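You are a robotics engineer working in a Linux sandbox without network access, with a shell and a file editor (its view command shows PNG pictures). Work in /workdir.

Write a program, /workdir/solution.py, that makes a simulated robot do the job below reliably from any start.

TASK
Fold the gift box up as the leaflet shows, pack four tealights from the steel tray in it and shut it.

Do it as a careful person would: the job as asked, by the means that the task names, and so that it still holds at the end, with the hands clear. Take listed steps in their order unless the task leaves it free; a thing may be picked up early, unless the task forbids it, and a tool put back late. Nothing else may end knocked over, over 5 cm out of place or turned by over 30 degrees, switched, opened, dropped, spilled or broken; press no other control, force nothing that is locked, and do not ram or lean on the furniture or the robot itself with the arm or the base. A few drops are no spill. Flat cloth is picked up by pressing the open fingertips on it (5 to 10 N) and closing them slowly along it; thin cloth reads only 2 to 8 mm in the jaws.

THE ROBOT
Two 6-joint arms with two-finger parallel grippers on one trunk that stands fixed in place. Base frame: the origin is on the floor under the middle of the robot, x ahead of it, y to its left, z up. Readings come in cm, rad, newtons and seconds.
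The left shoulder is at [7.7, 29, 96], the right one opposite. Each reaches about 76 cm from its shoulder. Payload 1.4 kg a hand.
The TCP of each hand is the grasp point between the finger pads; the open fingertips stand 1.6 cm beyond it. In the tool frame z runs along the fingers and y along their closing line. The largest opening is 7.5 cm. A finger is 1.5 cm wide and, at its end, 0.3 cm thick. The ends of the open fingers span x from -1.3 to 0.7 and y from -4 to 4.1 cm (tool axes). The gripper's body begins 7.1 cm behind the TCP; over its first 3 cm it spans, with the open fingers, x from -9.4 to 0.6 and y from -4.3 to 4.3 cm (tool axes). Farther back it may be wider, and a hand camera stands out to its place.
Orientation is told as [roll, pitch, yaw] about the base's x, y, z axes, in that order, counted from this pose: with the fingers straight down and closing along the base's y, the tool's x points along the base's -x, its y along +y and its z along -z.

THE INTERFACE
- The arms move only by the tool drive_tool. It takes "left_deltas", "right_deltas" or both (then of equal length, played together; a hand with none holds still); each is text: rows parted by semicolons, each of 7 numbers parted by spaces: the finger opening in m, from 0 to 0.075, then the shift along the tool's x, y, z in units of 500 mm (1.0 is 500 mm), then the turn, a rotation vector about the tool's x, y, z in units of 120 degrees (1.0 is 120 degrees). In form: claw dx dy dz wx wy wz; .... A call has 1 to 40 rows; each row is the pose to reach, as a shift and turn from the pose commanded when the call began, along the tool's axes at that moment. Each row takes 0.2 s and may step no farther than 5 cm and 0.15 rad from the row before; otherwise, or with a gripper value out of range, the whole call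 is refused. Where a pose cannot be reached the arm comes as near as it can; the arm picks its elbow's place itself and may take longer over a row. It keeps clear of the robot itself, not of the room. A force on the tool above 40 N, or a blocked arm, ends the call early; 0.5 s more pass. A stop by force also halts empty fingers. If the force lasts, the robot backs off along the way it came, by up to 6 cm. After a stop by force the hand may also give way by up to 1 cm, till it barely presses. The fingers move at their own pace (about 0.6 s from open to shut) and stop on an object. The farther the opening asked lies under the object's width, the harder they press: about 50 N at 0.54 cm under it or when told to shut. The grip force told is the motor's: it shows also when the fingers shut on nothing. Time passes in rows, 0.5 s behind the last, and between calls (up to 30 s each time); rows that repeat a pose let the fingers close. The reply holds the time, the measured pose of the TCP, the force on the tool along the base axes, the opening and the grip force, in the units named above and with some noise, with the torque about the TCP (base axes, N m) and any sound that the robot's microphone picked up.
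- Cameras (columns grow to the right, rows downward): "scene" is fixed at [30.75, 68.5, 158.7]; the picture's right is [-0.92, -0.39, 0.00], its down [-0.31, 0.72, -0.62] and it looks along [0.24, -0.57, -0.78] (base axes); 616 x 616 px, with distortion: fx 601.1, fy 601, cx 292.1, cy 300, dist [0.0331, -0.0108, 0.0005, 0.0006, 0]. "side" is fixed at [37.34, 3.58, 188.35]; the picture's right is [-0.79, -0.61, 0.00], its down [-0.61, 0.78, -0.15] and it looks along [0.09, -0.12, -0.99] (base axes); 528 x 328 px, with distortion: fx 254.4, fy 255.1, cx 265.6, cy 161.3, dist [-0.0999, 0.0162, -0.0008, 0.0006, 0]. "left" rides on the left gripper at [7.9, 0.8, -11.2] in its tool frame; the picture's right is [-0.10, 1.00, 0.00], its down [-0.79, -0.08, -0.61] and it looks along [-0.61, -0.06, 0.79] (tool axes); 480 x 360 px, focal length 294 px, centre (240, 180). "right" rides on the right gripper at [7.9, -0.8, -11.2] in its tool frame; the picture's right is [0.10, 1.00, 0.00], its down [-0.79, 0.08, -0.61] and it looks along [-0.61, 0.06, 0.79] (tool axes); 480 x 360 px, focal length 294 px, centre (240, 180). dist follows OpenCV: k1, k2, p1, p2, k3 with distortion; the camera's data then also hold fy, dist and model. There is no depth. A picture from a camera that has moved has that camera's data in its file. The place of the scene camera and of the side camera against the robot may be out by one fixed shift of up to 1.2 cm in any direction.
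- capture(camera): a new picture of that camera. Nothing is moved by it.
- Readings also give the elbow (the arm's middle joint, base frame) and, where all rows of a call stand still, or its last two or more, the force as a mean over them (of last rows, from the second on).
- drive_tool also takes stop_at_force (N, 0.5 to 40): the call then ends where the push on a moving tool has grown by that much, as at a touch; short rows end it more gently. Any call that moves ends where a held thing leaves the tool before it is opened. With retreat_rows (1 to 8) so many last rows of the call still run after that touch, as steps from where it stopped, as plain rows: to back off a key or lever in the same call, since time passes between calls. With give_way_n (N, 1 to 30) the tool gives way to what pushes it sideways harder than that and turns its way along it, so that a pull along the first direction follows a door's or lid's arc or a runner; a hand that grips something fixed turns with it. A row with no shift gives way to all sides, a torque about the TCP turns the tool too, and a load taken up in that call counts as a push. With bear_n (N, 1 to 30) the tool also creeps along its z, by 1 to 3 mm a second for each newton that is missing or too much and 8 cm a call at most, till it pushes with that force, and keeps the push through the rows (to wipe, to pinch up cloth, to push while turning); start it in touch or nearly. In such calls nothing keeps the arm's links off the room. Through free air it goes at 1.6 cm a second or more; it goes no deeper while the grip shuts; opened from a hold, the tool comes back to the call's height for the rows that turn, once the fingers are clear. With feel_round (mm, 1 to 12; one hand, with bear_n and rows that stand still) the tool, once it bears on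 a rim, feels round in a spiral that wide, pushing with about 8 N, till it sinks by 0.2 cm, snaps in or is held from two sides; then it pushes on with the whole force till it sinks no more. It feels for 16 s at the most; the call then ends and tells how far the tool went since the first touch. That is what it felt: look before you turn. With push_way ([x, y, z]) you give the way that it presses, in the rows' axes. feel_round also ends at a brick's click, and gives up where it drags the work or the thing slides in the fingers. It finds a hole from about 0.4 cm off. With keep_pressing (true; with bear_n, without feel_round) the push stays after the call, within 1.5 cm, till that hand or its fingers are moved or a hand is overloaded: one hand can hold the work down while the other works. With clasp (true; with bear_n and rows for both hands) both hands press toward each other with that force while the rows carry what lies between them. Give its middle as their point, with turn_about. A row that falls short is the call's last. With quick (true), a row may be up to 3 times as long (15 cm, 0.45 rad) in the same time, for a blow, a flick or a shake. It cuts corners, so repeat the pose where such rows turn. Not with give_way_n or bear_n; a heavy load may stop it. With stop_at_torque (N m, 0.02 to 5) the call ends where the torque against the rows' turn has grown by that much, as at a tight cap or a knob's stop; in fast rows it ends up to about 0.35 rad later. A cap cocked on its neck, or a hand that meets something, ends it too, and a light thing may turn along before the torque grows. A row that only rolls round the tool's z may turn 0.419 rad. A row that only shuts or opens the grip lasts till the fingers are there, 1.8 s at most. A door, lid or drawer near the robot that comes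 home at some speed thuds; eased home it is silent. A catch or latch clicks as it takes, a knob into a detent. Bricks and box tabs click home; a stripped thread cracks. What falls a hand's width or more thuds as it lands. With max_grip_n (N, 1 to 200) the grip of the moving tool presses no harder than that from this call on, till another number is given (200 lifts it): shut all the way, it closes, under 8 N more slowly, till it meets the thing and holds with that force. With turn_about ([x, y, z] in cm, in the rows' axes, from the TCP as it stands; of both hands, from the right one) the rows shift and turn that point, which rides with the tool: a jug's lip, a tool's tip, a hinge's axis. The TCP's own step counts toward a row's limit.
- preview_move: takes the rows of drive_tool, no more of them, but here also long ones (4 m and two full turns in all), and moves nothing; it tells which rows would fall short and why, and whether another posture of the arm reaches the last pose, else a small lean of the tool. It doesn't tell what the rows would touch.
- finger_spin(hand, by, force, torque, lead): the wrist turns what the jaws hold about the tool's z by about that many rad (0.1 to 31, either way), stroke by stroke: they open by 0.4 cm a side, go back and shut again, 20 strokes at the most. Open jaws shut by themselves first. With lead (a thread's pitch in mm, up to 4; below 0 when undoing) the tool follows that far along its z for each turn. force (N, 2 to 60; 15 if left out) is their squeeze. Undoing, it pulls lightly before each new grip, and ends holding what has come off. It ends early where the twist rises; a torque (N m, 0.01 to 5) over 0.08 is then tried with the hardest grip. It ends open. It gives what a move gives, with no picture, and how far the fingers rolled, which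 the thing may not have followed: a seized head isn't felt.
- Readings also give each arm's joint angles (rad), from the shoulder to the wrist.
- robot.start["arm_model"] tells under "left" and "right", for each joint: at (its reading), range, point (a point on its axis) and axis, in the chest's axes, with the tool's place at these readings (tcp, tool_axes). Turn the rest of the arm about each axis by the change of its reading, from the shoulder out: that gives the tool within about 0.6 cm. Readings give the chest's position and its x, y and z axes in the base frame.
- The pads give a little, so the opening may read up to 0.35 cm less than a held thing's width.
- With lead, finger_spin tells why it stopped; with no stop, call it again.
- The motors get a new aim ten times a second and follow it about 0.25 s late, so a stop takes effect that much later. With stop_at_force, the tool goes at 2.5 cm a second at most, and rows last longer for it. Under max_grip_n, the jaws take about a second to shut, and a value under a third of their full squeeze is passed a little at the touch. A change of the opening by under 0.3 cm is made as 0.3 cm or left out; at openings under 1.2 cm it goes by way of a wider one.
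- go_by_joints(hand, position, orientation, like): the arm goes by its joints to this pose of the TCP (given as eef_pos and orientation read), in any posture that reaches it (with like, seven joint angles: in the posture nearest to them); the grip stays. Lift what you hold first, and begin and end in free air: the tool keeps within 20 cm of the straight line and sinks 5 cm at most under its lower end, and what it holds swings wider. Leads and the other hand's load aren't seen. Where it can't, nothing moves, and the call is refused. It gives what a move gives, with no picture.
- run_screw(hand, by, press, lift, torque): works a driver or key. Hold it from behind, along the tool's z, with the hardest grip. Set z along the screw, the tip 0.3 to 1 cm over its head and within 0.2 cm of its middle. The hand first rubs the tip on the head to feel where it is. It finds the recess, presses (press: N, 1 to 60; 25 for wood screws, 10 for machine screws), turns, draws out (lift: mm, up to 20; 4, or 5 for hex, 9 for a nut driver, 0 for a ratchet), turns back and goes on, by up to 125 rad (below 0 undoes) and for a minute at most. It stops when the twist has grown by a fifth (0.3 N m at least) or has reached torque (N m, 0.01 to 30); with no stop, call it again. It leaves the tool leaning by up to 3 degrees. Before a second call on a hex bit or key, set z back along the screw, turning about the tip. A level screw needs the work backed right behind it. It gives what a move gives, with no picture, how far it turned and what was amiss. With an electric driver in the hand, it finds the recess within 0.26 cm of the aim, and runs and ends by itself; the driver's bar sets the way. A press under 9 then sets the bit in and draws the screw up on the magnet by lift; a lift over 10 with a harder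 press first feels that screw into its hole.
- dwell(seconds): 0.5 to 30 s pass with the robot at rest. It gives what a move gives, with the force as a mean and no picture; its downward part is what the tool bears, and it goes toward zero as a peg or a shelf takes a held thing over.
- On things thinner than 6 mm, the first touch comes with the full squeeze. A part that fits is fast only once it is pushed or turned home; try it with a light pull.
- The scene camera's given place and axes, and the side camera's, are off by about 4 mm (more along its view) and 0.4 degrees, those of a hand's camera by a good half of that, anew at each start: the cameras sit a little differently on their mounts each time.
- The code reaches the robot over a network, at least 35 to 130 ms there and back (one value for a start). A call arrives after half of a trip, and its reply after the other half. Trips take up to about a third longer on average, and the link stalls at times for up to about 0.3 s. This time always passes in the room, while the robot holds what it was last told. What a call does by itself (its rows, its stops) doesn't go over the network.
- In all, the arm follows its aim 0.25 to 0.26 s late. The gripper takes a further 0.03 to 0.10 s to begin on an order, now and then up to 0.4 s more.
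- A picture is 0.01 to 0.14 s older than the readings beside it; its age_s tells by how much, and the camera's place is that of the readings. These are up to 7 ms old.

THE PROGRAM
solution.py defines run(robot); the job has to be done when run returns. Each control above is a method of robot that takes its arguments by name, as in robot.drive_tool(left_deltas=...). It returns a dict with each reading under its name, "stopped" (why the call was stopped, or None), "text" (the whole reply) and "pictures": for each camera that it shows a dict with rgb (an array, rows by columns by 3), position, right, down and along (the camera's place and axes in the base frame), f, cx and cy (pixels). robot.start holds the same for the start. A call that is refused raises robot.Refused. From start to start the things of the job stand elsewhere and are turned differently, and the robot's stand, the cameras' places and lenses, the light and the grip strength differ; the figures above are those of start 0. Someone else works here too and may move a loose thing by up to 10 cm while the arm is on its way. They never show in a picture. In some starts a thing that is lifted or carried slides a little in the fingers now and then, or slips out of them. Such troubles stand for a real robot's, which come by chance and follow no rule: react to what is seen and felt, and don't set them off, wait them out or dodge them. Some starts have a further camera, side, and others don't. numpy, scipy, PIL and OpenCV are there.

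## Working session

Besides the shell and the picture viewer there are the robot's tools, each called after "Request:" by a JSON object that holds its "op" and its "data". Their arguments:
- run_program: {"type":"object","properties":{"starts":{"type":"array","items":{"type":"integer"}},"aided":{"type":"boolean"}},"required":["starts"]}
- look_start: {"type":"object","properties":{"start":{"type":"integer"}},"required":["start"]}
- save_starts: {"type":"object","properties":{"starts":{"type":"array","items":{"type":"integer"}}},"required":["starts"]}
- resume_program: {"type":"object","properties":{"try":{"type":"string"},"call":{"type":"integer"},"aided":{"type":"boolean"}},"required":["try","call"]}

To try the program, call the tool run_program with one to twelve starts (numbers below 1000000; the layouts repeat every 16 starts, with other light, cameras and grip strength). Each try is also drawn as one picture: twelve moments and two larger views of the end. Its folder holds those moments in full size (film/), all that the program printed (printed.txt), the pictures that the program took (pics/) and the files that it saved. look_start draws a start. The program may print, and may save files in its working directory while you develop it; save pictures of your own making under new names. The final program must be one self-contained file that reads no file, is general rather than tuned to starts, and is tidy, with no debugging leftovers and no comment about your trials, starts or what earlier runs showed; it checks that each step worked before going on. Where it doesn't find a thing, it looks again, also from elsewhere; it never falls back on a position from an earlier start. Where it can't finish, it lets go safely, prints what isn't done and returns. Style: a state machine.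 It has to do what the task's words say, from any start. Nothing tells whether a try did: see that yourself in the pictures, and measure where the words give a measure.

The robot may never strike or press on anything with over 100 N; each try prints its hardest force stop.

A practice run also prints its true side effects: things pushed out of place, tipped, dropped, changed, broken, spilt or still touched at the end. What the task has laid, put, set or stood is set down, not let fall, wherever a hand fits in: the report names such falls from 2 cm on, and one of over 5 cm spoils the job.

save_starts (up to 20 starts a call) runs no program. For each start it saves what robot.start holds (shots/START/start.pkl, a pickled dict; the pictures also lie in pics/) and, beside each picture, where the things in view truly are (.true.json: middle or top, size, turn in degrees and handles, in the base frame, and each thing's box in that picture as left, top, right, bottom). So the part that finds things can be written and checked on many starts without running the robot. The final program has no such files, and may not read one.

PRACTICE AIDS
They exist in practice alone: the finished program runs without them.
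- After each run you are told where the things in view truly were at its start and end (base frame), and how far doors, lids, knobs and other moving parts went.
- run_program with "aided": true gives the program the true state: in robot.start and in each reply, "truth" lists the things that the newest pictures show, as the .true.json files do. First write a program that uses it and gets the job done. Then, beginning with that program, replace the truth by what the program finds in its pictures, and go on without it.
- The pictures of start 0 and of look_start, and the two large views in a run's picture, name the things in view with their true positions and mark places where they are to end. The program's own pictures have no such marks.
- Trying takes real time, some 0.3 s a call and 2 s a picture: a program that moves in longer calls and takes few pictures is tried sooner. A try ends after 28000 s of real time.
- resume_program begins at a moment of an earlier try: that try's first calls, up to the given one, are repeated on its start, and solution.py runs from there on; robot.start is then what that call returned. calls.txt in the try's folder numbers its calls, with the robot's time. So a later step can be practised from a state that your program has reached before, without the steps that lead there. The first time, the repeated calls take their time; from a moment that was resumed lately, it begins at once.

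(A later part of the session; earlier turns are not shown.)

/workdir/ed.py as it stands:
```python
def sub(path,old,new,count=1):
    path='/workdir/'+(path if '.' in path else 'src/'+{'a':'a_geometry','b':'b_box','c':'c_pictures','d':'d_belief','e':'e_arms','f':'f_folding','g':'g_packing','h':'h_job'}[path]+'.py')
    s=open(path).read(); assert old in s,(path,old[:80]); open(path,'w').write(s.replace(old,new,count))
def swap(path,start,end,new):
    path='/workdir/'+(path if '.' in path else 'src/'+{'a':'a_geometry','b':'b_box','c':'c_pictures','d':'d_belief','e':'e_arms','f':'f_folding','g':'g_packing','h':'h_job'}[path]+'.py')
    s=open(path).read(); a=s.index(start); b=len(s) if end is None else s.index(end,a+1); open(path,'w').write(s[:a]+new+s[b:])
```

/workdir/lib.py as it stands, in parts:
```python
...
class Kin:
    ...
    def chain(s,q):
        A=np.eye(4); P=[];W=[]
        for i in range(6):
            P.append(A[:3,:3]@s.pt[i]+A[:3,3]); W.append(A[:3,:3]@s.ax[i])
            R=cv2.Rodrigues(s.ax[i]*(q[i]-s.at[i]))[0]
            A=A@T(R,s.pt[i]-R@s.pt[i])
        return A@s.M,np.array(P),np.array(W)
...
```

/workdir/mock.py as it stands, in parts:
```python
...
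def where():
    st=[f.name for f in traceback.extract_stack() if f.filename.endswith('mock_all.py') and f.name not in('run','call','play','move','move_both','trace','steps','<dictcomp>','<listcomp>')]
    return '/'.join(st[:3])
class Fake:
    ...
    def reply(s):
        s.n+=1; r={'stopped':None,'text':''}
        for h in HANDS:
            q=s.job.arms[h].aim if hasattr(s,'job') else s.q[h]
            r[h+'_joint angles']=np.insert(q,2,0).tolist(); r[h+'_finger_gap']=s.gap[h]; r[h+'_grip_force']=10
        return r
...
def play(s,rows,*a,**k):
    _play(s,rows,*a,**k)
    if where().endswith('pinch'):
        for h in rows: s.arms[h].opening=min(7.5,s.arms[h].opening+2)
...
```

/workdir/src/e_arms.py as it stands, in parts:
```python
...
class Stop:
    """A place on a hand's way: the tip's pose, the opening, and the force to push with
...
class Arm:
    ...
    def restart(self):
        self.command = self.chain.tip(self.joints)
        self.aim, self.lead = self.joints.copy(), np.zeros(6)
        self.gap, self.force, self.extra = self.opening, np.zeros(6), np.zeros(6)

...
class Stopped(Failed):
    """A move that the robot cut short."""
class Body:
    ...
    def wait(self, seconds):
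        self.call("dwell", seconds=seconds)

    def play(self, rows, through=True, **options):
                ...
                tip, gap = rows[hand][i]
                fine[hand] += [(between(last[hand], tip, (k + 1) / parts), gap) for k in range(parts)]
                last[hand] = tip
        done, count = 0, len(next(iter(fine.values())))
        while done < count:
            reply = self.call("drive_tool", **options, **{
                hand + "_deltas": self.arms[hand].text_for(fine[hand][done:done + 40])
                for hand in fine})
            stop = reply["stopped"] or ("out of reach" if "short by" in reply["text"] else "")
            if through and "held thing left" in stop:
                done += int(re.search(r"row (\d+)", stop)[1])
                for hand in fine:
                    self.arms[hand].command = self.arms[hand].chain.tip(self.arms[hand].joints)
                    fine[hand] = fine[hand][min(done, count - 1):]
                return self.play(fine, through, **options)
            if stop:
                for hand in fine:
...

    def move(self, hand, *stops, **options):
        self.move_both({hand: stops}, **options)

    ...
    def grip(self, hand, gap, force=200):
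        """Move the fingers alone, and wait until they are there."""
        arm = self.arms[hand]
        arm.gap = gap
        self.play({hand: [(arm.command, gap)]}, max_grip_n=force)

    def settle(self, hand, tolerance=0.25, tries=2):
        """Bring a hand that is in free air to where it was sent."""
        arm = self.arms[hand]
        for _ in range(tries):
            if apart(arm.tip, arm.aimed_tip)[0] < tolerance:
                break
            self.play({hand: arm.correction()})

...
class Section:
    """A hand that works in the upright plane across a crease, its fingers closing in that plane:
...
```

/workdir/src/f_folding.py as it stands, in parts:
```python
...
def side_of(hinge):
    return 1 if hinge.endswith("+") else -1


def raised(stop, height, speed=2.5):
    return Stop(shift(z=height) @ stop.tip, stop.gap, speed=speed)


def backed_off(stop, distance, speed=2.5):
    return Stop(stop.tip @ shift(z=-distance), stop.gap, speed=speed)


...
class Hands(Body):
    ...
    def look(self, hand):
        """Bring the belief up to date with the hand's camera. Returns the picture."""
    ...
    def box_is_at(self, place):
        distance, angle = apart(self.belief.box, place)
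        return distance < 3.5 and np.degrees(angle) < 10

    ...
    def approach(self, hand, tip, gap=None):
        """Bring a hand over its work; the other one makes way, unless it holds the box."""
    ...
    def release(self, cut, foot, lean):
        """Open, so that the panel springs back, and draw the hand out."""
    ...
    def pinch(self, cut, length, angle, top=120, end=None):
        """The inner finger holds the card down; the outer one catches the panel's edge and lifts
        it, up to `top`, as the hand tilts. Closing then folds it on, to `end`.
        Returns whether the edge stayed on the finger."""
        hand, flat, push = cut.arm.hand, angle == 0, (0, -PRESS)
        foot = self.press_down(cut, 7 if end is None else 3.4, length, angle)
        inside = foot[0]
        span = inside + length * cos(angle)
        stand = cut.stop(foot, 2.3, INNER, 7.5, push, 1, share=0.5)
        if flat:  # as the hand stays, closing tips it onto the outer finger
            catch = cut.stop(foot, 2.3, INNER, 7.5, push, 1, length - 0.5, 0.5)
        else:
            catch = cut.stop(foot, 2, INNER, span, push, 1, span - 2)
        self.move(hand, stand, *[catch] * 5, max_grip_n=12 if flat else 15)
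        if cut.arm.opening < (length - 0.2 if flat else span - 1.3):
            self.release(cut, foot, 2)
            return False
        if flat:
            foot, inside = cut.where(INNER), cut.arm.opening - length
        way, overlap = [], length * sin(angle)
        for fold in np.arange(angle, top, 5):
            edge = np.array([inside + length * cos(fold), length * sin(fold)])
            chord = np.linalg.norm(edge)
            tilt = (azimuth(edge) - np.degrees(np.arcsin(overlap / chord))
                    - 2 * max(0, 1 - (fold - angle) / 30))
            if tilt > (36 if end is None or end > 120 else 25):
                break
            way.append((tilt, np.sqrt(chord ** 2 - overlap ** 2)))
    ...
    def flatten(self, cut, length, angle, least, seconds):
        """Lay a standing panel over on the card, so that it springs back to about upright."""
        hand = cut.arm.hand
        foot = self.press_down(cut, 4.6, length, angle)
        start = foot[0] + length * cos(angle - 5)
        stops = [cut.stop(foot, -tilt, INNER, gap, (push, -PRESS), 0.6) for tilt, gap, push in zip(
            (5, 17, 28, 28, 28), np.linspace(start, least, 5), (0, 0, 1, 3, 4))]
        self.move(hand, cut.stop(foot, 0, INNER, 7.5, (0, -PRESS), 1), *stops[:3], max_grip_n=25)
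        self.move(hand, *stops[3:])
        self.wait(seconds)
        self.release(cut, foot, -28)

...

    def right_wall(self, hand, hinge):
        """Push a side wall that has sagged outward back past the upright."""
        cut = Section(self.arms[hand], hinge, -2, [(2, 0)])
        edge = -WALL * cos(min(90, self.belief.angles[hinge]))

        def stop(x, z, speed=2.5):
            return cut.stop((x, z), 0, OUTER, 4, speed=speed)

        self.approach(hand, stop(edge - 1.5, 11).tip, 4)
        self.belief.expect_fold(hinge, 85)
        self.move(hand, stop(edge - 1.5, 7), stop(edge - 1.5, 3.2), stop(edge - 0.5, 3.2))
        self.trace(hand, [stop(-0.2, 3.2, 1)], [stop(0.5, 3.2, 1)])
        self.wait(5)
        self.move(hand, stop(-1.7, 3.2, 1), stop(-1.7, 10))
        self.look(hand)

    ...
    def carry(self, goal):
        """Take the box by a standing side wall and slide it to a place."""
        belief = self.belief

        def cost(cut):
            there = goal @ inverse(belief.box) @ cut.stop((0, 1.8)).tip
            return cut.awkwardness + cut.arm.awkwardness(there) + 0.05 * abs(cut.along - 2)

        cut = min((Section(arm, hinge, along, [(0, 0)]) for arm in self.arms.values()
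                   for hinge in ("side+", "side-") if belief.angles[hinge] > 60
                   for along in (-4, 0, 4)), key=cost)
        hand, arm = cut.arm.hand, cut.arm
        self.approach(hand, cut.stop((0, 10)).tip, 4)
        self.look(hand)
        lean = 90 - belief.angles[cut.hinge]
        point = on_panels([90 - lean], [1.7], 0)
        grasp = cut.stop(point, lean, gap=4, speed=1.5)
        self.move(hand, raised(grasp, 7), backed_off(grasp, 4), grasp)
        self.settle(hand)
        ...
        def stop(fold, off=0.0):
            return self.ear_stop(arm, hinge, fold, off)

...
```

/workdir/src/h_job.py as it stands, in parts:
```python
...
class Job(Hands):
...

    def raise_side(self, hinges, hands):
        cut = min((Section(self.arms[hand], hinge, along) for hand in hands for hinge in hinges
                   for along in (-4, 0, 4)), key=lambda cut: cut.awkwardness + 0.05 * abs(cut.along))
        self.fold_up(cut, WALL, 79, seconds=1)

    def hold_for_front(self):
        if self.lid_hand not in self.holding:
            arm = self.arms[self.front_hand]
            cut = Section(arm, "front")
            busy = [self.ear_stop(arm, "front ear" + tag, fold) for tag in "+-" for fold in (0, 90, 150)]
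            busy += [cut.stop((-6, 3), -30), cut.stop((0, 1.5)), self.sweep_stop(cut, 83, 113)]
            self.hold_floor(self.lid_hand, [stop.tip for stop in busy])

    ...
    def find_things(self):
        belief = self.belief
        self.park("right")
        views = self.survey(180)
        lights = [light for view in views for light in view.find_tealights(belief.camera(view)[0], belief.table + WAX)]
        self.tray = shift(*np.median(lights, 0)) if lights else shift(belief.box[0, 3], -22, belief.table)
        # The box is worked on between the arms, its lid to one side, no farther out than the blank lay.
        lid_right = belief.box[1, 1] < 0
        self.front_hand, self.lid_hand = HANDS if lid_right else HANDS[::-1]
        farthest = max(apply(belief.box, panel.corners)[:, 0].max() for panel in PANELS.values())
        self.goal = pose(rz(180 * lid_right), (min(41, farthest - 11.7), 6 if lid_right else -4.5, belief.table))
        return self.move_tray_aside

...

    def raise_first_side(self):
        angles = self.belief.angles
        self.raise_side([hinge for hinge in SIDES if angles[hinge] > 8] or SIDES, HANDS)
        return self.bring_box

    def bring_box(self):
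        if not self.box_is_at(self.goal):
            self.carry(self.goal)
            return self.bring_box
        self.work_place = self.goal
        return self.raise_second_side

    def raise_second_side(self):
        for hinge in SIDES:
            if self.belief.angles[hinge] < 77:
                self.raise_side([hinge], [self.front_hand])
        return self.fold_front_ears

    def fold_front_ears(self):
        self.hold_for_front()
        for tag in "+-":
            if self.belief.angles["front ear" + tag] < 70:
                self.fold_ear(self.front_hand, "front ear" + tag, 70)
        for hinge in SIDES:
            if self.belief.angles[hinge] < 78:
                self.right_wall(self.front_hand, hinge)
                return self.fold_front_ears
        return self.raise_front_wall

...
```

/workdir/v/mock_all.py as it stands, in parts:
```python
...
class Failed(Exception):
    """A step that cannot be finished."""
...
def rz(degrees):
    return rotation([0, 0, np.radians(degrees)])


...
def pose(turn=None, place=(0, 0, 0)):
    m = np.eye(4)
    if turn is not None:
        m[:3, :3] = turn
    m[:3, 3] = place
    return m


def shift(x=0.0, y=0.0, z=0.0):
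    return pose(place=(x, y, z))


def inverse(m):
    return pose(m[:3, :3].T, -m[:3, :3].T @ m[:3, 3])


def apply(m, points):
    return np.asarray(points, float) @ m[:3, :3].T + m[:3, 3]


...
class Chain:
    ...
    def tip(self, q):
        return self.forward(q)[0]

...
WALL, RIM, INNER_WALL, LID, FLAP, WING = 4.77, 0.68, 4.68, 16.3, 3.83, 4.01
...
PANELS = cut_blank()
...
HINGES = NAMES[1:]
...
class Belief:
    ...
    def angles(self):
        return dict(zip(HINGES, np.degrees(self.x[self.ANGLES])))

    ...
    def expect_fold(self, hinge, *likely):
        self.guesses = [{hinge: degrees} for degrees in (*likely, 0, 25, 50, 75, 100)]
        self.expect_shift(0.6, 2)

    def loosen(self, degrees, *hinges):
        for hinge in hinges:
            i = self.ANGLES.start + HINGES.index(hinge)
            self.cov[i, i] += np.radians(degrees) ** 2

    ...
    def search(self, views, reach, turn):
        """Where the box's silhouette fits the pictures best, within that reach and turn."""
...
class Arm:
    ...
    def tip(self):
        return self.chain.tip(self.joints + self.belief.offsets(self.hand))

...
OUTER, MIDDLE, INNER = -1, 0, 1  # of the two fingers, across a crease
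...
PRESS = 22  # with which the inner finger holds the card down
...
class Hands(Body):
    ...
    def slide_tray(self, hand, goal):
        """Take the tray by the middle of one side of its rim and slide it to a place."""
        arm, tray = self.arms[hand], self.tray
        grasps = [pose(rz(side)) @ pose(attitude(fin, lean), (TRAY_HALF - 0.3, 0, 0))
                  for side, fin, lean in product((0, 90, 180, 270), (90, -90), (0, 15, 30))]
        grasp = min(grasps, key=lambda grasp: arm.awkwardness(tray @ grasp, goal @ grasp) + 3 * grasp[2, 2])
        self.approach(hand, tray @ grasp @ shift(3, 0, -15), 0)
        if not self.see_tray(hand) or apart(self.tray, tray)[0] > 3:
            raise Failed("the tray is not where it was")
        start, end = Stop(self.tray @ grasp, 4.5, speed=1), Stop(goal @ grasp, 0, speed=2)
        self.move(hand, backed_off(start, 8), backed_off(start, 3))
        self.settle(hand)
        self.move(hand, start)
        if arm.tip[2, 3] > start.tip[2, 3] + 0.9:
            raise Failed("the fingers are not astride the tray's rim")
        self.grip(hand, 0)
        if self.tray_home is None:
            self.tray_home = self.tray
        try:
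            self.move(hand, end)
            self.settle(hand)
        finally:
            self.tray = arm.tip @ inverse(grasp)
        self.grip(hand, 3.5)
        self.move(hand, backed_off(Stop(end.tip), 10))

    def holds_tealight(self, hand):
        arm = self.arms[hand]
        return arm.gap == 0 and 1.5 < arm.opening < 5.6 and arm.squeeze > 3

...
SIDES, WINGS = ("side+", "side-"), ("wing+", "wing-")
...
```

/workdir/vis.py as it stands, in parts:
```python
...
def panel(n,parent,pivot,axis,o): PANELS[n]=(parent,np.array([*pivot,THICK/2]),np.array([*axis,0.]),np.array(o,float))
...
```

View /workdir/v/m.png

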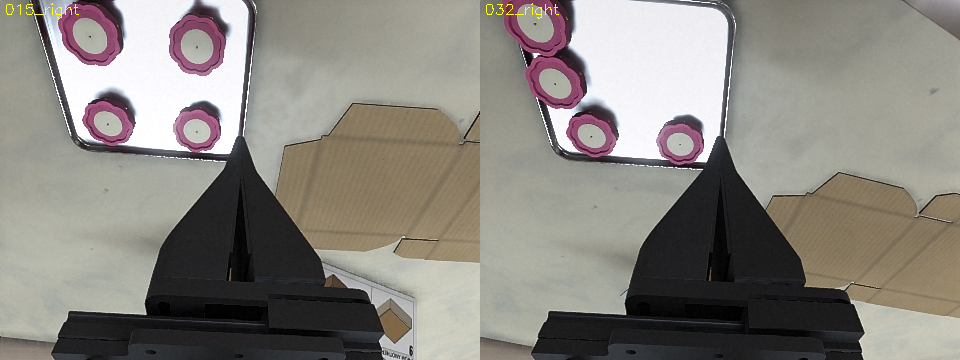

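```bash
cd /workdir && python - <<'E'
from ed import *
swap('e','            stop = reply["stopped"] or','    def move(self','''            stop = reply["stopped"] or ""
            shortfalls = [float(cm) + 10 * float(rad) for cm, rad in
                          re.findall(r"short by ([\\d.]+) cm and ([\\d.]+) rad", reply["text"])]
            if through and "held thing left" in stop:
                done += int(re.search(r"row (\\d+)", stop)[1])
            elif stop or max(shortfalls, default=0) > 3:
                for hand in fine:
                    self.arms[hand].restart()
                raise Stopped(stop or "out of reach")
            else:
                done += 40
            if stop or shortfalls:  # the robot now counts from where the hands stand
                for hand in fine:
                    self.arms[hand].command = self.arms[hand].chain.tip(self.arms[hand].joints)
                if stop or done < count:
                    return self.play({hand: fine[hand][min(done, count - 1):] for hand in fine}, through, **options)

''')
swap('f','        stand = cut.stop(foot, 2.3','        if cut.arm.opening < (length','''        if flat:  # with the weight on the outer finger, the inner one draws the edge up to it
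            stand = cut.stop(foot, 4.5, INNER, 7.5, push, 1, share=0.3)
            catch = cut.stop(foot, 4.5, INNER, 7.5, push, 1, length - 0.1, 0.3)
        else:
            stand, catch = cut.stop(foot, 2, INNER, 7.5, push, 1), cut.stop(foot, 2, INNER, span, push, 1, span - 2)
        self.move(hand, stand, *[catch] * 6, max_grip_n=11 if flat else 8)
''')
sub('f','''        if cut.arm.opening < (length - 0.2 if flat else span - 1.3):
            self.release(cut, foot, 2)
            return False
        if flat:
            foot, inside = cut.where(INNER), cut.arm.opening - length
''','''        if flat:
            foot, inside = cut.where(INNER), max(0, cut.arm.opening - length)
        elif cut.arm.opening < span - 1.3:
            self.release(cut, foot, 2)
            return False
''')
swap('f','        stops = [cut.stop(foot, -tilt, INNER, gap, (push','    def right_wall','''        stops = [cut.stop(foot, -tilt, INNER, gap, (push, -PRESS - 2), 0.6) for tilt, gap, push in zip(
            (5, 17, 28, 30, 32), np.linspace(start, least, 5), (0, 0, 2, 6, 8))]
        self.move(hand, cut.stop(foot, 0, INNER, 7.5, (0, -PRESS), 1), *stops[:3], max_grip_n=25)
        self.move(hand, *stops[3:])
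        self.wait(seconds)
        self.release(cut, foot, -32)

    def fold_up(self, cut, length, enough, seconds=None):
        """Pinch a panel, round after round, until it stays at `enough`. Card springs back, so
        the last round lays it over for some `seconds`; without that the crease keeps its spring."""
        hand, hinge, belief, least = cut.arm.hand, cut.hinge, self.belief, 1.5
        self.approach(hand, cut.stop((-1, 14)).tip)
        self.look(hand)
        self.move(hand, cut.stop(self.HOVER, gap=7.5))
        self.look(hand)
        for _ in range(10):
            angle = belief.angles[hinge]
            if angle >= enough:
                break
            belief.loosen(2, *[name for name in HINGES if PANELS[name].parent == hinge])
            if angle < 7:
                belief.expect_fold(hinge, 14)
                if not self.pinch(cut, length, 0, top=42):
                    belief.guesses.insert(0, {hinge: angle})
            elif angle < 22:
                belief.expect_fold(hinge, 30, angle)
                self.pinch(cut, length, angle)
            elif seconds is None:
                belief.expect_fold(hinge, 50, angle)
                self.pinch(cut, length, angle, end=100)
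            elif angle < 52:
                belief.expect_fold(hinge, 68, angle)
                self.pinch(cut, length, angle, end=140)
            else:
                belief.expect_fold(hinge, 87, angle)
                self.flatten(cut, length, angle, least, seconds)
                least, seconds = 1.2, seconds + 4
            self.look(hand)
        if belief.angles[hinge] < enough:
            raise Failed(f"the {hinge} does not stay up")

''')
sub('f','if belief.angles[hinge] > 60\n','if belief.angles[hinge] > 50\n')
swap('g','        start, end = Stop(self.tray @ grasp','    def holds_tealight','''        start = Stop(self.tray @ grasp, 4.5, speed=1)
        self.move(hand, backed_off(start, 8), backed_off(start, 3))
        self.settle(hand)
        self.move(hand, start, raised(start, -1.5, 1))
        level = shift(z=arm.tip[2, 3] + 0.2 - start.tip[2, 3])
        start, end = Stop(level @ start.tip, 4.5), Stop(level @ goal @ grasp, 0, speed=2)
        self.move(hand, start)
        self.grip(hand, 0)
        if not 0.07 < arm.opening < 0.9:
            raise Failed("the tray's rim is not between the fingers")
        if self.tray_home is None:
            self.tray_home = self.tray
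        try:
            self.move(hand, end)
            self.settle(hand)
        finally:
            self.tray = inverse(level) @ arm.tip @ inverse(grasp)
        self.grip(hand, 3.5)
        self.move(hand, backed_off(Stop(end.tip), 10))

''')
swap('h','    def raise_side(','    def hold_for_front','''    def raise_side(self, hinges, enough=79):
        cut = min((Section(arm, hinge, along) for arm in self.arms.values() for hinge in hinges
                   for along in (-4, 0, 4)), key=lambda cut: cut.awkwardness + 0.05 * abs(cut.along))
        self.fold_up(cut, WALL, enough, seconds=4)

    def work_at(self, place):
        self.work_place = None
        if not self.box_is_at(place):
            self.carry(place)
        if not self.box_is_at(place):
            raise Failed("the box has not come to its place")
        self.work_place = place

''')
swap('h','    def raise_first_side(','    def fold_front_ears','''    def raise_first_side(self):
        """Far enough to serve as a handle."""
        self.raise_side([hinge for hinge in SIDES if self.belief.angles[hinge] > 8] or SIDES, 55)
        return self.raise_far_side

    def raise_far_side(self):
        hinge = max(SIDES, key=lambda hinge: side_of(hinge) * self.goal[0, 0])
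        if self.belief.angles[hinge] < 77:
            self.work_at(shift(y=22 - self.goal[1, 3]) @ self.goal)
            self.raise_side([hinge])
        return self.raise_near_side

    def raise_near_side(self):
        self.work_at(self.goal)
        for hinge in SIDES:
            if self.belief.angles[hinge] < 77:
                self.raise_side([hinge])
        return self.fold_front_ears

''')
sub('h','''        farthest = max(apply(belief.box, panel.corners)[:, 0].max() for panel in PANELS.values())
        self.goal = pose(rz(180 * lid_right), (min(41, farthest - 11.7), 6 if lid_right else -4.5, belief.table))
''','''        ahead = np.concatenate([apply(belief.box, panel.corners)[:, 0] for panel in PANELS.values()])
        x = min(np.clip(ahead.min() + 9, 37, 41.5), ahead.max() - 11.7)
        self.goal = pose(rz(180 * lid_right), (x, 6 if lid_right else -4.5, belief.table))
''')
E
sed -n 1,200p mock.py | head -60; python mock.py 5 8 | tail -40 | cut -c1-200
```

```text
"""Kinematic mock: catches exceptions, shortfalls and clearances."""
import glob,pickle,json,time,sys,traceback
exec(compile(''.join(open(f).read() for f in sorted(glob.glob('/workdir/src/*.py'))),'/workdir/v/mock_all.py','exec'))
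open('/workdir/v/mock_all.py','w').write(''.join(open(f).read() for f in sorted(glob.glob('/workdir/src/*.py'))))
np.set_printoptions(linewidth=200,suppress=True,precision=1)
from collections import defaultdict
def where():
    st=[f.name for f in traceback.extract_stack() if f.filename.endswith('mock_all.py') and f.name not in('run','call','play','move','move_both','trace','steps','<dictcomp>','<listcomp>')]
    return '/'.join(st[:3])
class Fake:
    class Refused(Exception): pass
    def __init__(s,k):
        s.start=pickle.load(open(f'shots/{k}/start.pkl','rb')); st=s.start
        chest=pose(np.array(st['chest axes']).T,st['chest position'])
        s.ch={h:Chain(st['arm_model'][h],chest) for h in HANDS}
        s.q={h:np.array(st[h+'_joint angles'])[JOINTS] for h in HANDS}; s.gap={h:7.5 for h in HANDS}
        s.cmd={h:s.ch[h].tip(s.q[h]) for h in HANDS}; s.n=0; s.t=0; s.pics=0; s.worst=defaultdict(dict); s.time=Counter()
        s.tr={}
        for f in glob.glob(f'shots/{k}/pics/*.true.json'):
            for t in json.load(open(f))['things']: s.tr[t['name']]=t
    def note(s,kind,v,lim,sign=1):
        if sign*v>sign*lim:
            w=where(); s.worst[w][kind]=sign*max(sign*v,sign*s.worst[w].get(kind,v))
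    def reply(s):
        s.n+=1; r={'stopped':None,'text':''}
        for h in HANDS:
            q=s.job.arms[h].aim if hasattr(s,'job') else s.q[h]
            r[h+'_joint angles']=np.insert(q,2,0).tolist(); r[h+'_finger_gap']=s.gap[h]; r[h+'_grip_force']=10
        return r
    def check(s):
        sp={h:arm_spheres(s.ch[h],s.q[h]) for h in HANDS}
        s.note('arms',clearance(sp['left'],sp['right']),1.5,-1)
        if s.n>0: s.note('wrist_y',apply(s.ch['right'].tip(s.q['right']),WRIST)[1],-38.7,-1)
        for h in HANDS:
            c,r=sp[h]; c=c[:13]; r=r[:13]
            d=np.linalg.norm(np.maximum(0,np.maximum([-20,-36,87]-c,c-[14.5,36,93])),axis=1)-r
            s.note('chest',d.min(),1.5,-1)
    def drive_tool(s,**a):
        rows={h:[np.array(r.split(),float) for r in a[h+'_deltas'].split(';')] for h in HANDS if h+'_deltas' in a}
        org={h:s.cmd[h]@inverse(TIP) for h in rows}; n=len(next(iter(rows.values()))); assert n<=40
        for i in range(n):
            for h in rows:
                r=rows[h][i]; m=org[h]@pose(rotation(r[4:]*np.radians(120)),r[1:4]*50)@TIP
                d,an=apart(m@inverse(TIP),s.cmd[h]@inverse(TIP)); assert d<5 and an<.15,(d,an)
                s.cmd[h]=m; s.q[h]=s.ch[h].solve(m,s.q[h],*s.ch[h].limits.T); d,an=apart(m,s.ch[h].tip(s.q[h])); s.note('cmdshort',d+10*an,0.3)
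                s.gap[h]=r[0]*100
                if 'tealight' in where() and s.gap[h]<1: s.gap[h]=4.7
            s.check()
        dt=0.2*n+0.65; s.t+=dt; s.time[where().split('/')[0]]+=dt
        return s.reply()
    def go_by_joints(s,hand,position,orientation,like):
        q0=s.q[hand]; q1=np.array(like)[JOINTS]; be=s.job.belief
        for u in np.linspace(0,1,8):
            s.q[hand]=q0+u*(q1-q0); s.check()
            c,r=arm_spheres(s.ch[hand],s.q[hand]); card=np.vstack([apply(m,PANELS[n].samples) for n,m in be.poses().items()])
            s.note('swingcard',clearance((c,r),(card,0)),1.0,-1)
        s.cmd[hand]=s.ch[hand].tip(q1); s.job.arms[hand].aim=q1
        dt=1+np.abs(q1-q0).max()/0.7; s.t+=dt; s.time[where().split('/')[0]]+=dt
        return s.reply()
    def dwell(s,seconds): s.t+=seconds; s.time[where().split('/')[0]]+=seconds; return s.reply()
   trouble the tray's rim is not between the fingers
   trouble the tray's rim is not between the fingers
   trouble the tray's rim is not between the fingers
   trouble the tray's rim is not between the fingers
   trouble the tray's rim is not between the fingers
   trouble the tray's rim is not between the fingers
   trouble the tray's rim is not between the fingers
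   trouble the tray's rim is not between the fingers
   trouble the tray's rim is not between the fingers
   trouble the tray's rim is not between the fingers
   trouble the tray's rim is not between the fingers
Not done: move tray aside and what follows (the tray's rim is not between the fingers).
== layout 5 calls 150 pics 28 robot s 154 cpu 2 goal [37.  6.]
   trouble the tray's rim is not between the fingers
   trouble the tray's rim is not between the fingers
   trouble the tray's rim is not between the fingers
   trouble the tray's rim is not between the fingers
   trouble the tray's rim is not between the fingers
   trouble the tray's rim is not between the fingers
   trouble the tray's rim is not between the fingers
   trouble the tray's rim is not between the fingers
   trouble the tray's rim is not between the fingers
   trouble the tray's rim is not between the fingers
   trouble the tray's rim is not between the fingers
Not done: move tray aside and what follows (the tray's rim is not between the fingers).
== layout 8 calls 150 pics 28 robot s 158 cpu 2 goal [41.5  6. ]
{'find_things': 5, 'move_tray_aside': 123, 'recover': 29}
```

```bash
cd /workdir && python - <<'E'
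from ed import *
sub('mock.py',"                if 'tealight' in where()","                if 'slide_tray' in where() and s.gap[h]<0.2: s.gap[h]=0.2\n                if 'tealight' in where()")
E
python mock.py 5 8 2>&1 | tail -40 | cut -c1-200
```

```text
Done.
== layout 5 calls 456 pics 86 robot s 691 cpu 8 goal [37.  6.]
     raise_far_side/work_at/carry {'short_deg': 9.9}
     fold_back_ears/fold_ear {'arms': 1.4}
     pack/take_tealight {'chest': 0.3, 'wrist_y': -39.5}
     pack/take_tealight/grip {'wrist_y': -39.5}
     pack/set_tealight {'wrist_y': -39.6}
     raise_lid/lift_by_wing {'short_deg': 23.2}
     raise_lid/sweep_lid {'wrist_y': -39.2}
     shut_lid/close_lid {'wrist_y': -40.0}
Done.
== layout 8 calls 451 pics 84 robot s 688 cpu 8 goal [41.5  6. ]
     fold_back_ears/fold_ear {'arms': 1.4}
     pack/take_tealight {'wrist_y': -39.3}
     pack/take_tealight/grip {'wrist_y': -39.3}
     pack/set_tealight {'wrist_y': -39.3}
     raise_lid/lift_by_wing {'short_deg': 14.0}
     raise_lid/sweep_lid {'wrist_y': -39.2}
     shut_lid/close_lid {'wrist_y': -40.0}
{'find_things': 5, 'move_tray_aside': 23, 'raise_first_side': 38, 'raise_far_side': 68, 'raise_near_side': 32, 'fold_front_ears': 50, 'raise_front_wall': 39, 'roll_front_wall': 20, 'fold_back_ears': 5
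```

Request:
{"op": "run_program", "data": {"starts": [0,2,5,8], "aided": true}}

```text
start 0: the program ran to its end; ended at 476 s after 321 calls; force stops 0; side effects: gift tray was pushed out of place; gift is still touched; picture: runs/071_start0/film.png
truly, at the start (base frame, cm): gift box middle [52.7, 27.2, 74.1], turned -170.0 degrees; tealight middle [52.4, -17.1, 75.4], turned 69.0 degrees; gift box inside top [52.7, 27.1, 74.3], turned -170.0 degrees; tealight middle [53.8, -26.0, 75.4], turned 29.0 degrees; tealight middle [44.3, -18.4, 75.4], turned 49.0 degrees; tealight middle [45.7, -27.3, 75.4], turned 9.0 degrees; gift box right back ear middle [44.3, 14.5, 74.1], turned to 0.0 degrees (shut 90.0, open 0.0); gift box right lid wing middle [47.3, 3.9, 74.1], turned to 0.0 degrees (shut 90.0, open 0.0); gift box right side middle [42.3, 25.3, 74.1], turned to 0.0 degrees (shut 90.0, open 0.0); gift box back wall middle [54.7, 16.4, 74.1], turned to -0.0 degrees (shut 90.0, open 0.0); leaflet middle [48.0, -64.4, 125.3], turned -180.0 degrees; gift box lid middle [56.6, 6.0, 74.1], turned to 0.0 degrees (shut 90.0, open 0.0); gift box right front ear middle [40.3, 36.4, 74.1], turned to -0.0 degrees (shut 90.0, open 0.0); gift box lid flap middle [58.5, -3.9, 74.1], turned to 0.0 degrees (shut 90.0, open 0.0); gift box front wall middle [50.7, 38.1, 74.1], turned to -0.0 degrees (shut 90.0, open 0.0); gift box left back ear middle [65.1, 18.3, 74.1], turned to 0.0 degrees (shut 90.0, open 0.0)
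truly, at the end (base frame, cm): gift box middle [40.5, 6.1, 74.2], turned 179.0 degrees; tealight middle [50.4, -35.6, 75.4], turned 59.0 degrees; gift box inside top [40.5, 6.0, 74.3], turned 179.0 degrees; tealight middle [50.3, -44.6, 75.4], turned 19.0 degrees; tealight middle [42.5, -38.4, 75.4], turned 39.0 degrees; tealight middle [42.1, -44.5, 75.4], turned -1.0 degrees; gift box back wall middle [40.3, -4.9, 74.2], turned to -0.1 degrees (shut 90.0, open 0.0); gift box right back ear middle [31.6, -4.7, 76.5], turned to -2.5 degrees (shut 90.0, open 0.0); gift box inner wall middle [40.8, 18.1, 81.0], turned to 23.5 degrees (shut 90.0, open 0.0); gift box right side middle [31.9, 6.3, 76.5], turned to 79.3 degrees (shut 90.0, open 0.0); gift box wall top middle [40.8, 17.8, 78.4], turned to 8.9 degrees (shut 90.0, open 0.0); gift box left back ear middle [49.2, -5.0, 76.4], turned to -0.5 degrees (shut 90.0, open 0.0); gift box front wall middle [40.7, 16.2, 76.1], turned to 54.2 degrees (shut 90.0, open 0.0); gift box lid middle [40.2, -15.5, 74.1], turned to 0.0 degrees (shut 90.0, open 0.0); gift box left front ear middle [46.8, 14.8, 77.3], turned to 80.3 degrees (shut 90.0, open 0.0); gift box right front ear middle [35.0, 14.9, 77.0], turned to 83.4 degrees (shut 90.0, open 0.0)
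truly, parts that move: gift box right back ear turns from 90 (shut) to 0 (open) degrees: 0 at the start, -16.4 to 0.3 on the way, -2.5 at the end; gift box right lid wing turns from 90 (shut) to 0 (open) degrees: 0 at the start, 0 to 0.1 on the way, 0.1 at the end; gift box right side turns from 90 (shut) to 0 (open) degrees: 0 at the start, 0 to 143.4 on the way, 79.3 at the end; gift box back wall turns from 90 (shut) to 0 (open) degrees: -0 at the start, -0.3 to 0.4 on the way, -0.1 at the end; gift box lid turns from 90 (shut) to 0 (open) degrees: 0 at the start, -0.1 to 0.2 on the way, 0 at the end; gift box right front ear turns from 90 (shut) to 0 (open) degrees: -0 at the start, -16.1 to 145.9 on the way, 83.4 at the end; gift box lid flap turns from 90 (shut) to 0 (open) degrees: 0 at the start, 0 to 0 on the way, 0 at the end; gift box front wall turns from 90 (shut) to 0 (open) degrees: -0 at the start, -0.1 to 97.3 on the way, 54.2 at the end

start 2: the program ran to its end; ended at 198 s after 140 calls; force stops 0; side effects: gift tray was pushed out of place; gift is still touched; gift left side is still touched; picture: runs/071_start2/film.png
truly, at the start (base frame, cm): gift box middle [32.5, 18.7, 74.1], turned 6.0 degrees; tealight middle [30.2, -35.4, 75.4], turned 116.0 degrees; gift box inside top [32.5, 18.9, 74.3], turned 6.0 degrees; tealight middle [38.9, -37.6, 75.4], turned 76.0 degrees; tealight middle [40.9, -29.6, 75.4], turned 96.0 degrees; tealight middle [32.2, -27.4, 75.4], turned 136.0 degrees; steel tray middle [35.5, -32.5, 74.6], turned -104.0 degrees; gift box inner wall middle [34.3, 2.3, 74.1], turned to 0.0 degrees (shut 90.0, open 0.0); gift box left front ear middle [23.3, 6.4, 74.1], turned to -0.0 degrees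 (shut 90.0, open 0.0); gift box wall top middle [34.0, 5.0, 74.1], turned to -0.0 degrees (shut 90.0, open 0.0); gift box front wall middle [33.7, 7.7, 74.1], turned to -0.0 degrees (shut 90.0, open 0.0); gift box left side middle [22.0, 17.6, 74.1], turned to -0.0 degrees (shut 90.0, open 0.0); gift box right front ear middle [44.3, 8.7, 74.1], turned to -0.0 degrees (shut 90.0, open 0.0); gift box right side middle [43.0, 19.9, 74.1], turned to 0.0 degrees (shut 90.0, open 0.0); leaflet middle [61.3, 8.7, 87.3], turned -106.0 degrees; gift box left back ear middle [20.8, 28.5, 74.1], turned to 0.0 degrees (shut 90.0, open 0.0)
truly, at the end (base frame, cm): gift box middle [34.1, -4.4, 74.1], turned -1.0 degrees; tealight middle [35.2, -43.1, 75.4], turned 130.0 degrees; gift box inside top [34.1, -4.2, 74.3], turned -1.0 degrees; tealight middle [44.2, -43.1, 75.4], turned 90.0 degrees; tealight middle [44.2, -35.0, 75.4], turned 110.0 degrees; tealight middle [35.2, -34.8, 75.4], turned 149.0 degrees; gift box left side middle [23.5, -4.3, 74.2], turned to 0.0 degrees (shut 90.0, open 0.0); gift box left back ear middle [23.7, 6.7, 74.2], turned to 1.1 degrees (shut 90.0, open 0.0); gift box left front ear middle [23.4, -15.5, 74.2], turned to 0.1 degrees (shut 90.0, open 0.0); gift box front wall middle [33.9, -15.5, 74.2], turned to 0.1 degrees (shut 90.0, open 0.0); gift box back wall middle [34.2, 6.7, 74.2], turned to 0.0 degrees (shut 90.0, open 0.0); gift box wall top middle [33.9, -18.2, 74.2], turned to -0.0 degrees (shut 90.0, open 0.0); gift box right side middle [42.5, -4.5, 76.5], turned to 82.9 degrees (shut 90.0, open 0.0); gift box inner wall middle [33.8, -20.9, 74.2], turned to -0.0 degrees (shut 90.0, open 0.0); gift box right back ear middle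 [42.9, 6.5, 76.5], turned to -5.7 degrees (shut 90.0, open 0.0); gift box right front ear middle [42.6, -15.8, 76.5], turned to -5.8 degrees (shut 90.0, open 0.0)
truly, parts that move: gift box inner wall turns from 90 (shut) to 0 (open) degrees: 0 at the start, 0 to 0 on the way, -0 at the end; gift box left front ear turns from 90 (shut) to 0 (open) degrees: -0 at the start, -0 to 0.1 on the way, 0.1 at the end; gift box wall top turns from 90 (shut) to 0 (open) degrees: -0 at the start, -0 to -0 on the way, -0 at the end; gift box front wall turns from 90 (shut) to 0 (open) degrees: -0 at the start, -0 to 0.1 on the way, 0.1 at the end; gift box left side turns from 90 (shut) to 0 (open) degrees: -0 at the start, -0 to 0.1 on the way, 0 at the end; gift box right front ear turns from 90 (shut) to 0 (open) degrees: -0 at the start, -22 to -0 on the way, -5.8 at the end; gift box right side turns from 90 (shut) to 0 (open) degrees: 0 at the start, 0 to 144.2 on the way, 82.9 at the end; gift box left back ear turns from 90 (shut) to 0 (open) degrees: 0 at the start, 0 to 1.1 on the way, 1.1 at the end

start 5: the program ran to its end; ended at 126 s after 87 calls; force stops 1, the hardest at 40 N; side effects: gift tray was pushed out of place; gift left side is still touched; picture: runs/071_start5/film.png
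truly, at the start (base frame, cm): gift box middle [29.9, 38.0, 74.1], turned -162.0 degrees; tealight middle [34.6, -19.3, 75.4], turned 21.0 degrees; gift box inside top [29.9, 37.8, 74.3], turned -162.0 degrees; tealight middle [42.3, -16.4, 75.4], turned 41.0 degrees; tealight middle [39.1, -8.0, 75.4], turned 81.0 degrees; tealight middle [31.4, -10.9, 75.4], turned 61.0 degrees; steel tray middle [36.9, -13.6, 74.6], turned -159.0 degrees; gift box lid flap middle [39.9, 7.9, 74.1], turned to 0.0 degrees (shut 90.0, open 0.0); gift box right lid wing middle [27.8, 14.2, 74.1], turned to 0.0 degrees (shut 90.0, open 0.0); gift box right back ear middle [23.4, 24.2, 74.1], turned to 0.0 degrees (shut 90.0, open 0.0); gift box back wall middle [33.4, 27.5, 74.1], turned to -0.0 degrees (shut 90.0, open 0.0); gift box lid middle [36.7, 17.5, 74.1], turned to 0.0 degrees (shut 90.0, open 0.0); gift box right side middle [19.9, 34.7, 74.1], turned to 0.0 degrees (shut 90.0, open 0.0); gift box left lid wing middle [45.9, 20.2, 74.1], turned to 0.0 degrees (shut 90.0, open 0.0); gift box left back ear middle [43.4, 30.9, 74.1], turned to 0.0 degrees (shut 90.0, open 0.0); gift box left side middle [39.9, 41.4, 74.1], turned to 0.0 degrees (shut 90.0, open 0.0)
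truly, at the end (base frame, cm): gift box middle [24.4, 34.9, 74.1], turned -159.0 degrees; tealight middle [35.5, -44.7, 75.4], turned -3.0 degrees; gift box inside top [24.4, 34.8, 74.3], turned -159.0 degrees; tealight middle [43.6, -45.1, 75.4], turned 17.0 degrees; tealight middle [44.0, -36.0, 75.4], turned 57.0 degrees; tealight middle [35.9, -35.6, 75.4], turned 38.0 degrees; gift box left side middle [32.9, 38.2, 76.3], turned to 65.4 degrees (shut 90.0, open 0.0); gift box left back ear middle [36.9, 27.9, 76.3], turned to 0.0 degrees (shut 90.0, open 0.0); gift box left front ear middle [28.9, 48.7, 76.3], turned to -0.0 degrees (shut 90.0, open 0.0); gift box back wall middle [28.3, 24.6, 74.2], turned to 0.0 degrees (shut 90.0, open 0.0); gift box front wall middle [20.4, 45.3, 74.2], turned to 0.1 degrees (shut 90.0, open 0.0); gift box wall top middle [19.4, 47.8, 74.2], turned to -0.0 degrees (shut 90.0, open 0.0); gift box inner wall middle [18.5, 50.4, 74.2], turned to -0.0 degrees (shut 90.0, open 0.0); gift box right side middle [14.5, 31.1, 74.2], turned to 0.1 degrees (shut 90.0, open 0.0); gift box left lid wing middle [41.2, 17.9, 74.2], turned to 0.1 degrees (shut 90.0, open 0.0); gift box right back ear middle [18.5, 20.9, 74.2], turned to 0.1 degrees (shut 90.0, open 0.0)
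truly, parts that move: gift box lid flap turns from 90 (shut) to 0 (open) degrees: 0 at the start, 0 to 0 on the way, 0 at the end; gift box right lid wing turns from 90 (shut) to 0 (open) degrees: 0 at the start, 0 to 0 on the way, 0 at the end; gift box right back ear turns from 90 (shut) to 0 (open) degrees: 0 at the start, 0 to 0.1 on the way, 0.1 at the end; gift box back wall turns from 90 (shut) to 0 (open) degrees: -0 at the start, -0 to 0.1 on the way, 0 at the end; gift box lid turns from 90 (shut) to 0 (open) degrees: 0 at the start, -0.1 to 0 on the way, -0.1 at the end; gift box right side turns from 90 (shut) to 0 (open) degrees: 0 at the start, 0 to 0.1 on the way, 0.1 at the end; gift box left lid wing turns from 90 (shut) to 0 (open) degrees: 0 at the start, 0 to 0.1 on the way, 0.1 at the end; gift box left back ear turns from 90 (shut) to 0 (open) degrees: 0 at the start, 0 to 0 on the way, 0 at the end

start 8: the program ran to its end; ended at 238 s after 154 calls; force stops 2, the hardest at 40 N; side effects: gift tray was pushed out of place; gift is still touched; gift left side is still touched; picture: runs/071_start8/film.png
truly, at the start (base frame, cm): gift box middle [49.7, 36.2, 74.1], turned -156.0 degrees; tealight middle [48.1, -16.2, 75.4], turned 110.0 degrees; gift box inside top [49.8, 36.0, 74.3], turned -156.0 degrees; tealight middle [42.8, -22.4, 75.4], turned 90.0 degrees; tealight middle [49.7, -28.2, 75.4], turned 50.0 degrees; tealight middle [55.0, -22.0, 75.4], turned 70.0 degrees; steel tray middle [48.9, -22.2, 74.6], turned -130.0 degrees; gift box right back ear middle [44.5, 21.8, 74.1], turned to 0.0 degrees (shut 90.0, open 0.0); gift box right lid wing middle [49.7, 12.2, 74.1], turned to 0.0 degrees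 (shut 90.0, open 0.0); gift box right side middle [40.0, 31.9, 74.1], turned to -0.0 degrees (shut 90.0, open 0.0); gift box back wall middle [54.1, 26.0, 74.1], turned to -0.0 degrees (shut 90.0, open 0.0); gift box lid middle [58.4, 16.3, 74.1], turned to 0.0 degrees (shut 90.0, open 0.0); gift box right front ear middle [35.6, 42.2, 74.1], turned to -0.0 degrees (shut 90.0, open 0.0); gift box lid flap middle [62.4, 7.1, 74.1], turned to 0.0 degrees (shut 90.0, open 0.0)
truly, at the end (base frame, cm): gift box middle [36.9, 21.0, 74.1], turned -178.0 degrees; tealight middle [40.7, -35.3, 75.4], turned 149.0 degrees; gift box inside top [36.9, 20.9, 74.3], turned -178.0 degrees; tealight middle [40.4, -43.5, 75.4], turned 128.0 degrees; tealight middle [49.4, -43.7, 75.4], turned 88.0 degrees; tealight middle [49.7, -35.5, 75.4], turned 108.0 degrees; gift box left side middle [46.7, 21.4, 75.8], turned to 43.7 degrees (shut 90.0, open 0.0); gift box left front ear middle [46.4, 32.6, 75.8], turned to 0.0 degrees (shut 90.0, open 0.0); gift box left back ear middle [47.1, 10.4, 75.8], turned to 0.4 degrees (shut 90.0, open 0.0); gift box front wall middle [36.5, 32.1, 74.2], turned to 0.1 degrees (shut 90.0, open 0.0); gift box back wall middle [37.2, 10.0, 74.2], turned to 0.0 degrees (shut 90.0, open 0.0); gift box wall top middle [36.4, 34.9, 74.2], turned to -0.1 degrees (shut 90.0, open 0.0); gift box right side middle [27.6, 20.7, 76.3], turned to 63.0 degrees (shut 90.0, open 0.0); gift box inner wall middle [36.3, 37.6, 74.2], turned to -0.0 degrees (shut 90.0, open 0.0); gift box right front ear middle [27.2, 32.0, 76.3], turned to -0.0 degrees (shut 90.0, open 0.0); gift box right back ear middle [28.0, 9.7, 76.3], turned to 0.3 degrees (shut 90.0, open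 0.0)
truly, parts that move: gift box right back ear turns from 90 (shut) to 0 (open) degrees: 0 at the start, 0 to 0.3 on the way, 0.3 at the end; gift box right lid wing turns from 90 (shut) to 0 (open) degrees: 0 at the start, 0 to 0.1 on the way, 0.1 at the end; gift box right side turns from 90 (shut) to 0 (open) degrees: -0 at the start, -0 to 118.2 on the way, 63 at the end; gift box back wall turns from 90 (shut) to 0 (open) degrees: -0 at the start, -0.1 to 0.1 on the way, 0 at the end; gift box lid turns from 90 (shut) to 0 (open) degrees: 0 at the start, 0 to 0.3 on the way, -0 at the end; gift box right front ear turns from 90 (shut) to 0 (open) degrees: -0 at the start, -0 to 0.1 on the way, -0 at the end; gift box lid flap turns from 90 (shut) to 0 (open) degrees: 0 at the start, 0 to 0 on the way, 0 at the end; gift box front wall turns from 90 (shut) to 0 (open) degrees: -0 at the start, -0 to 0.2 on the way, 0.1 at the end
```

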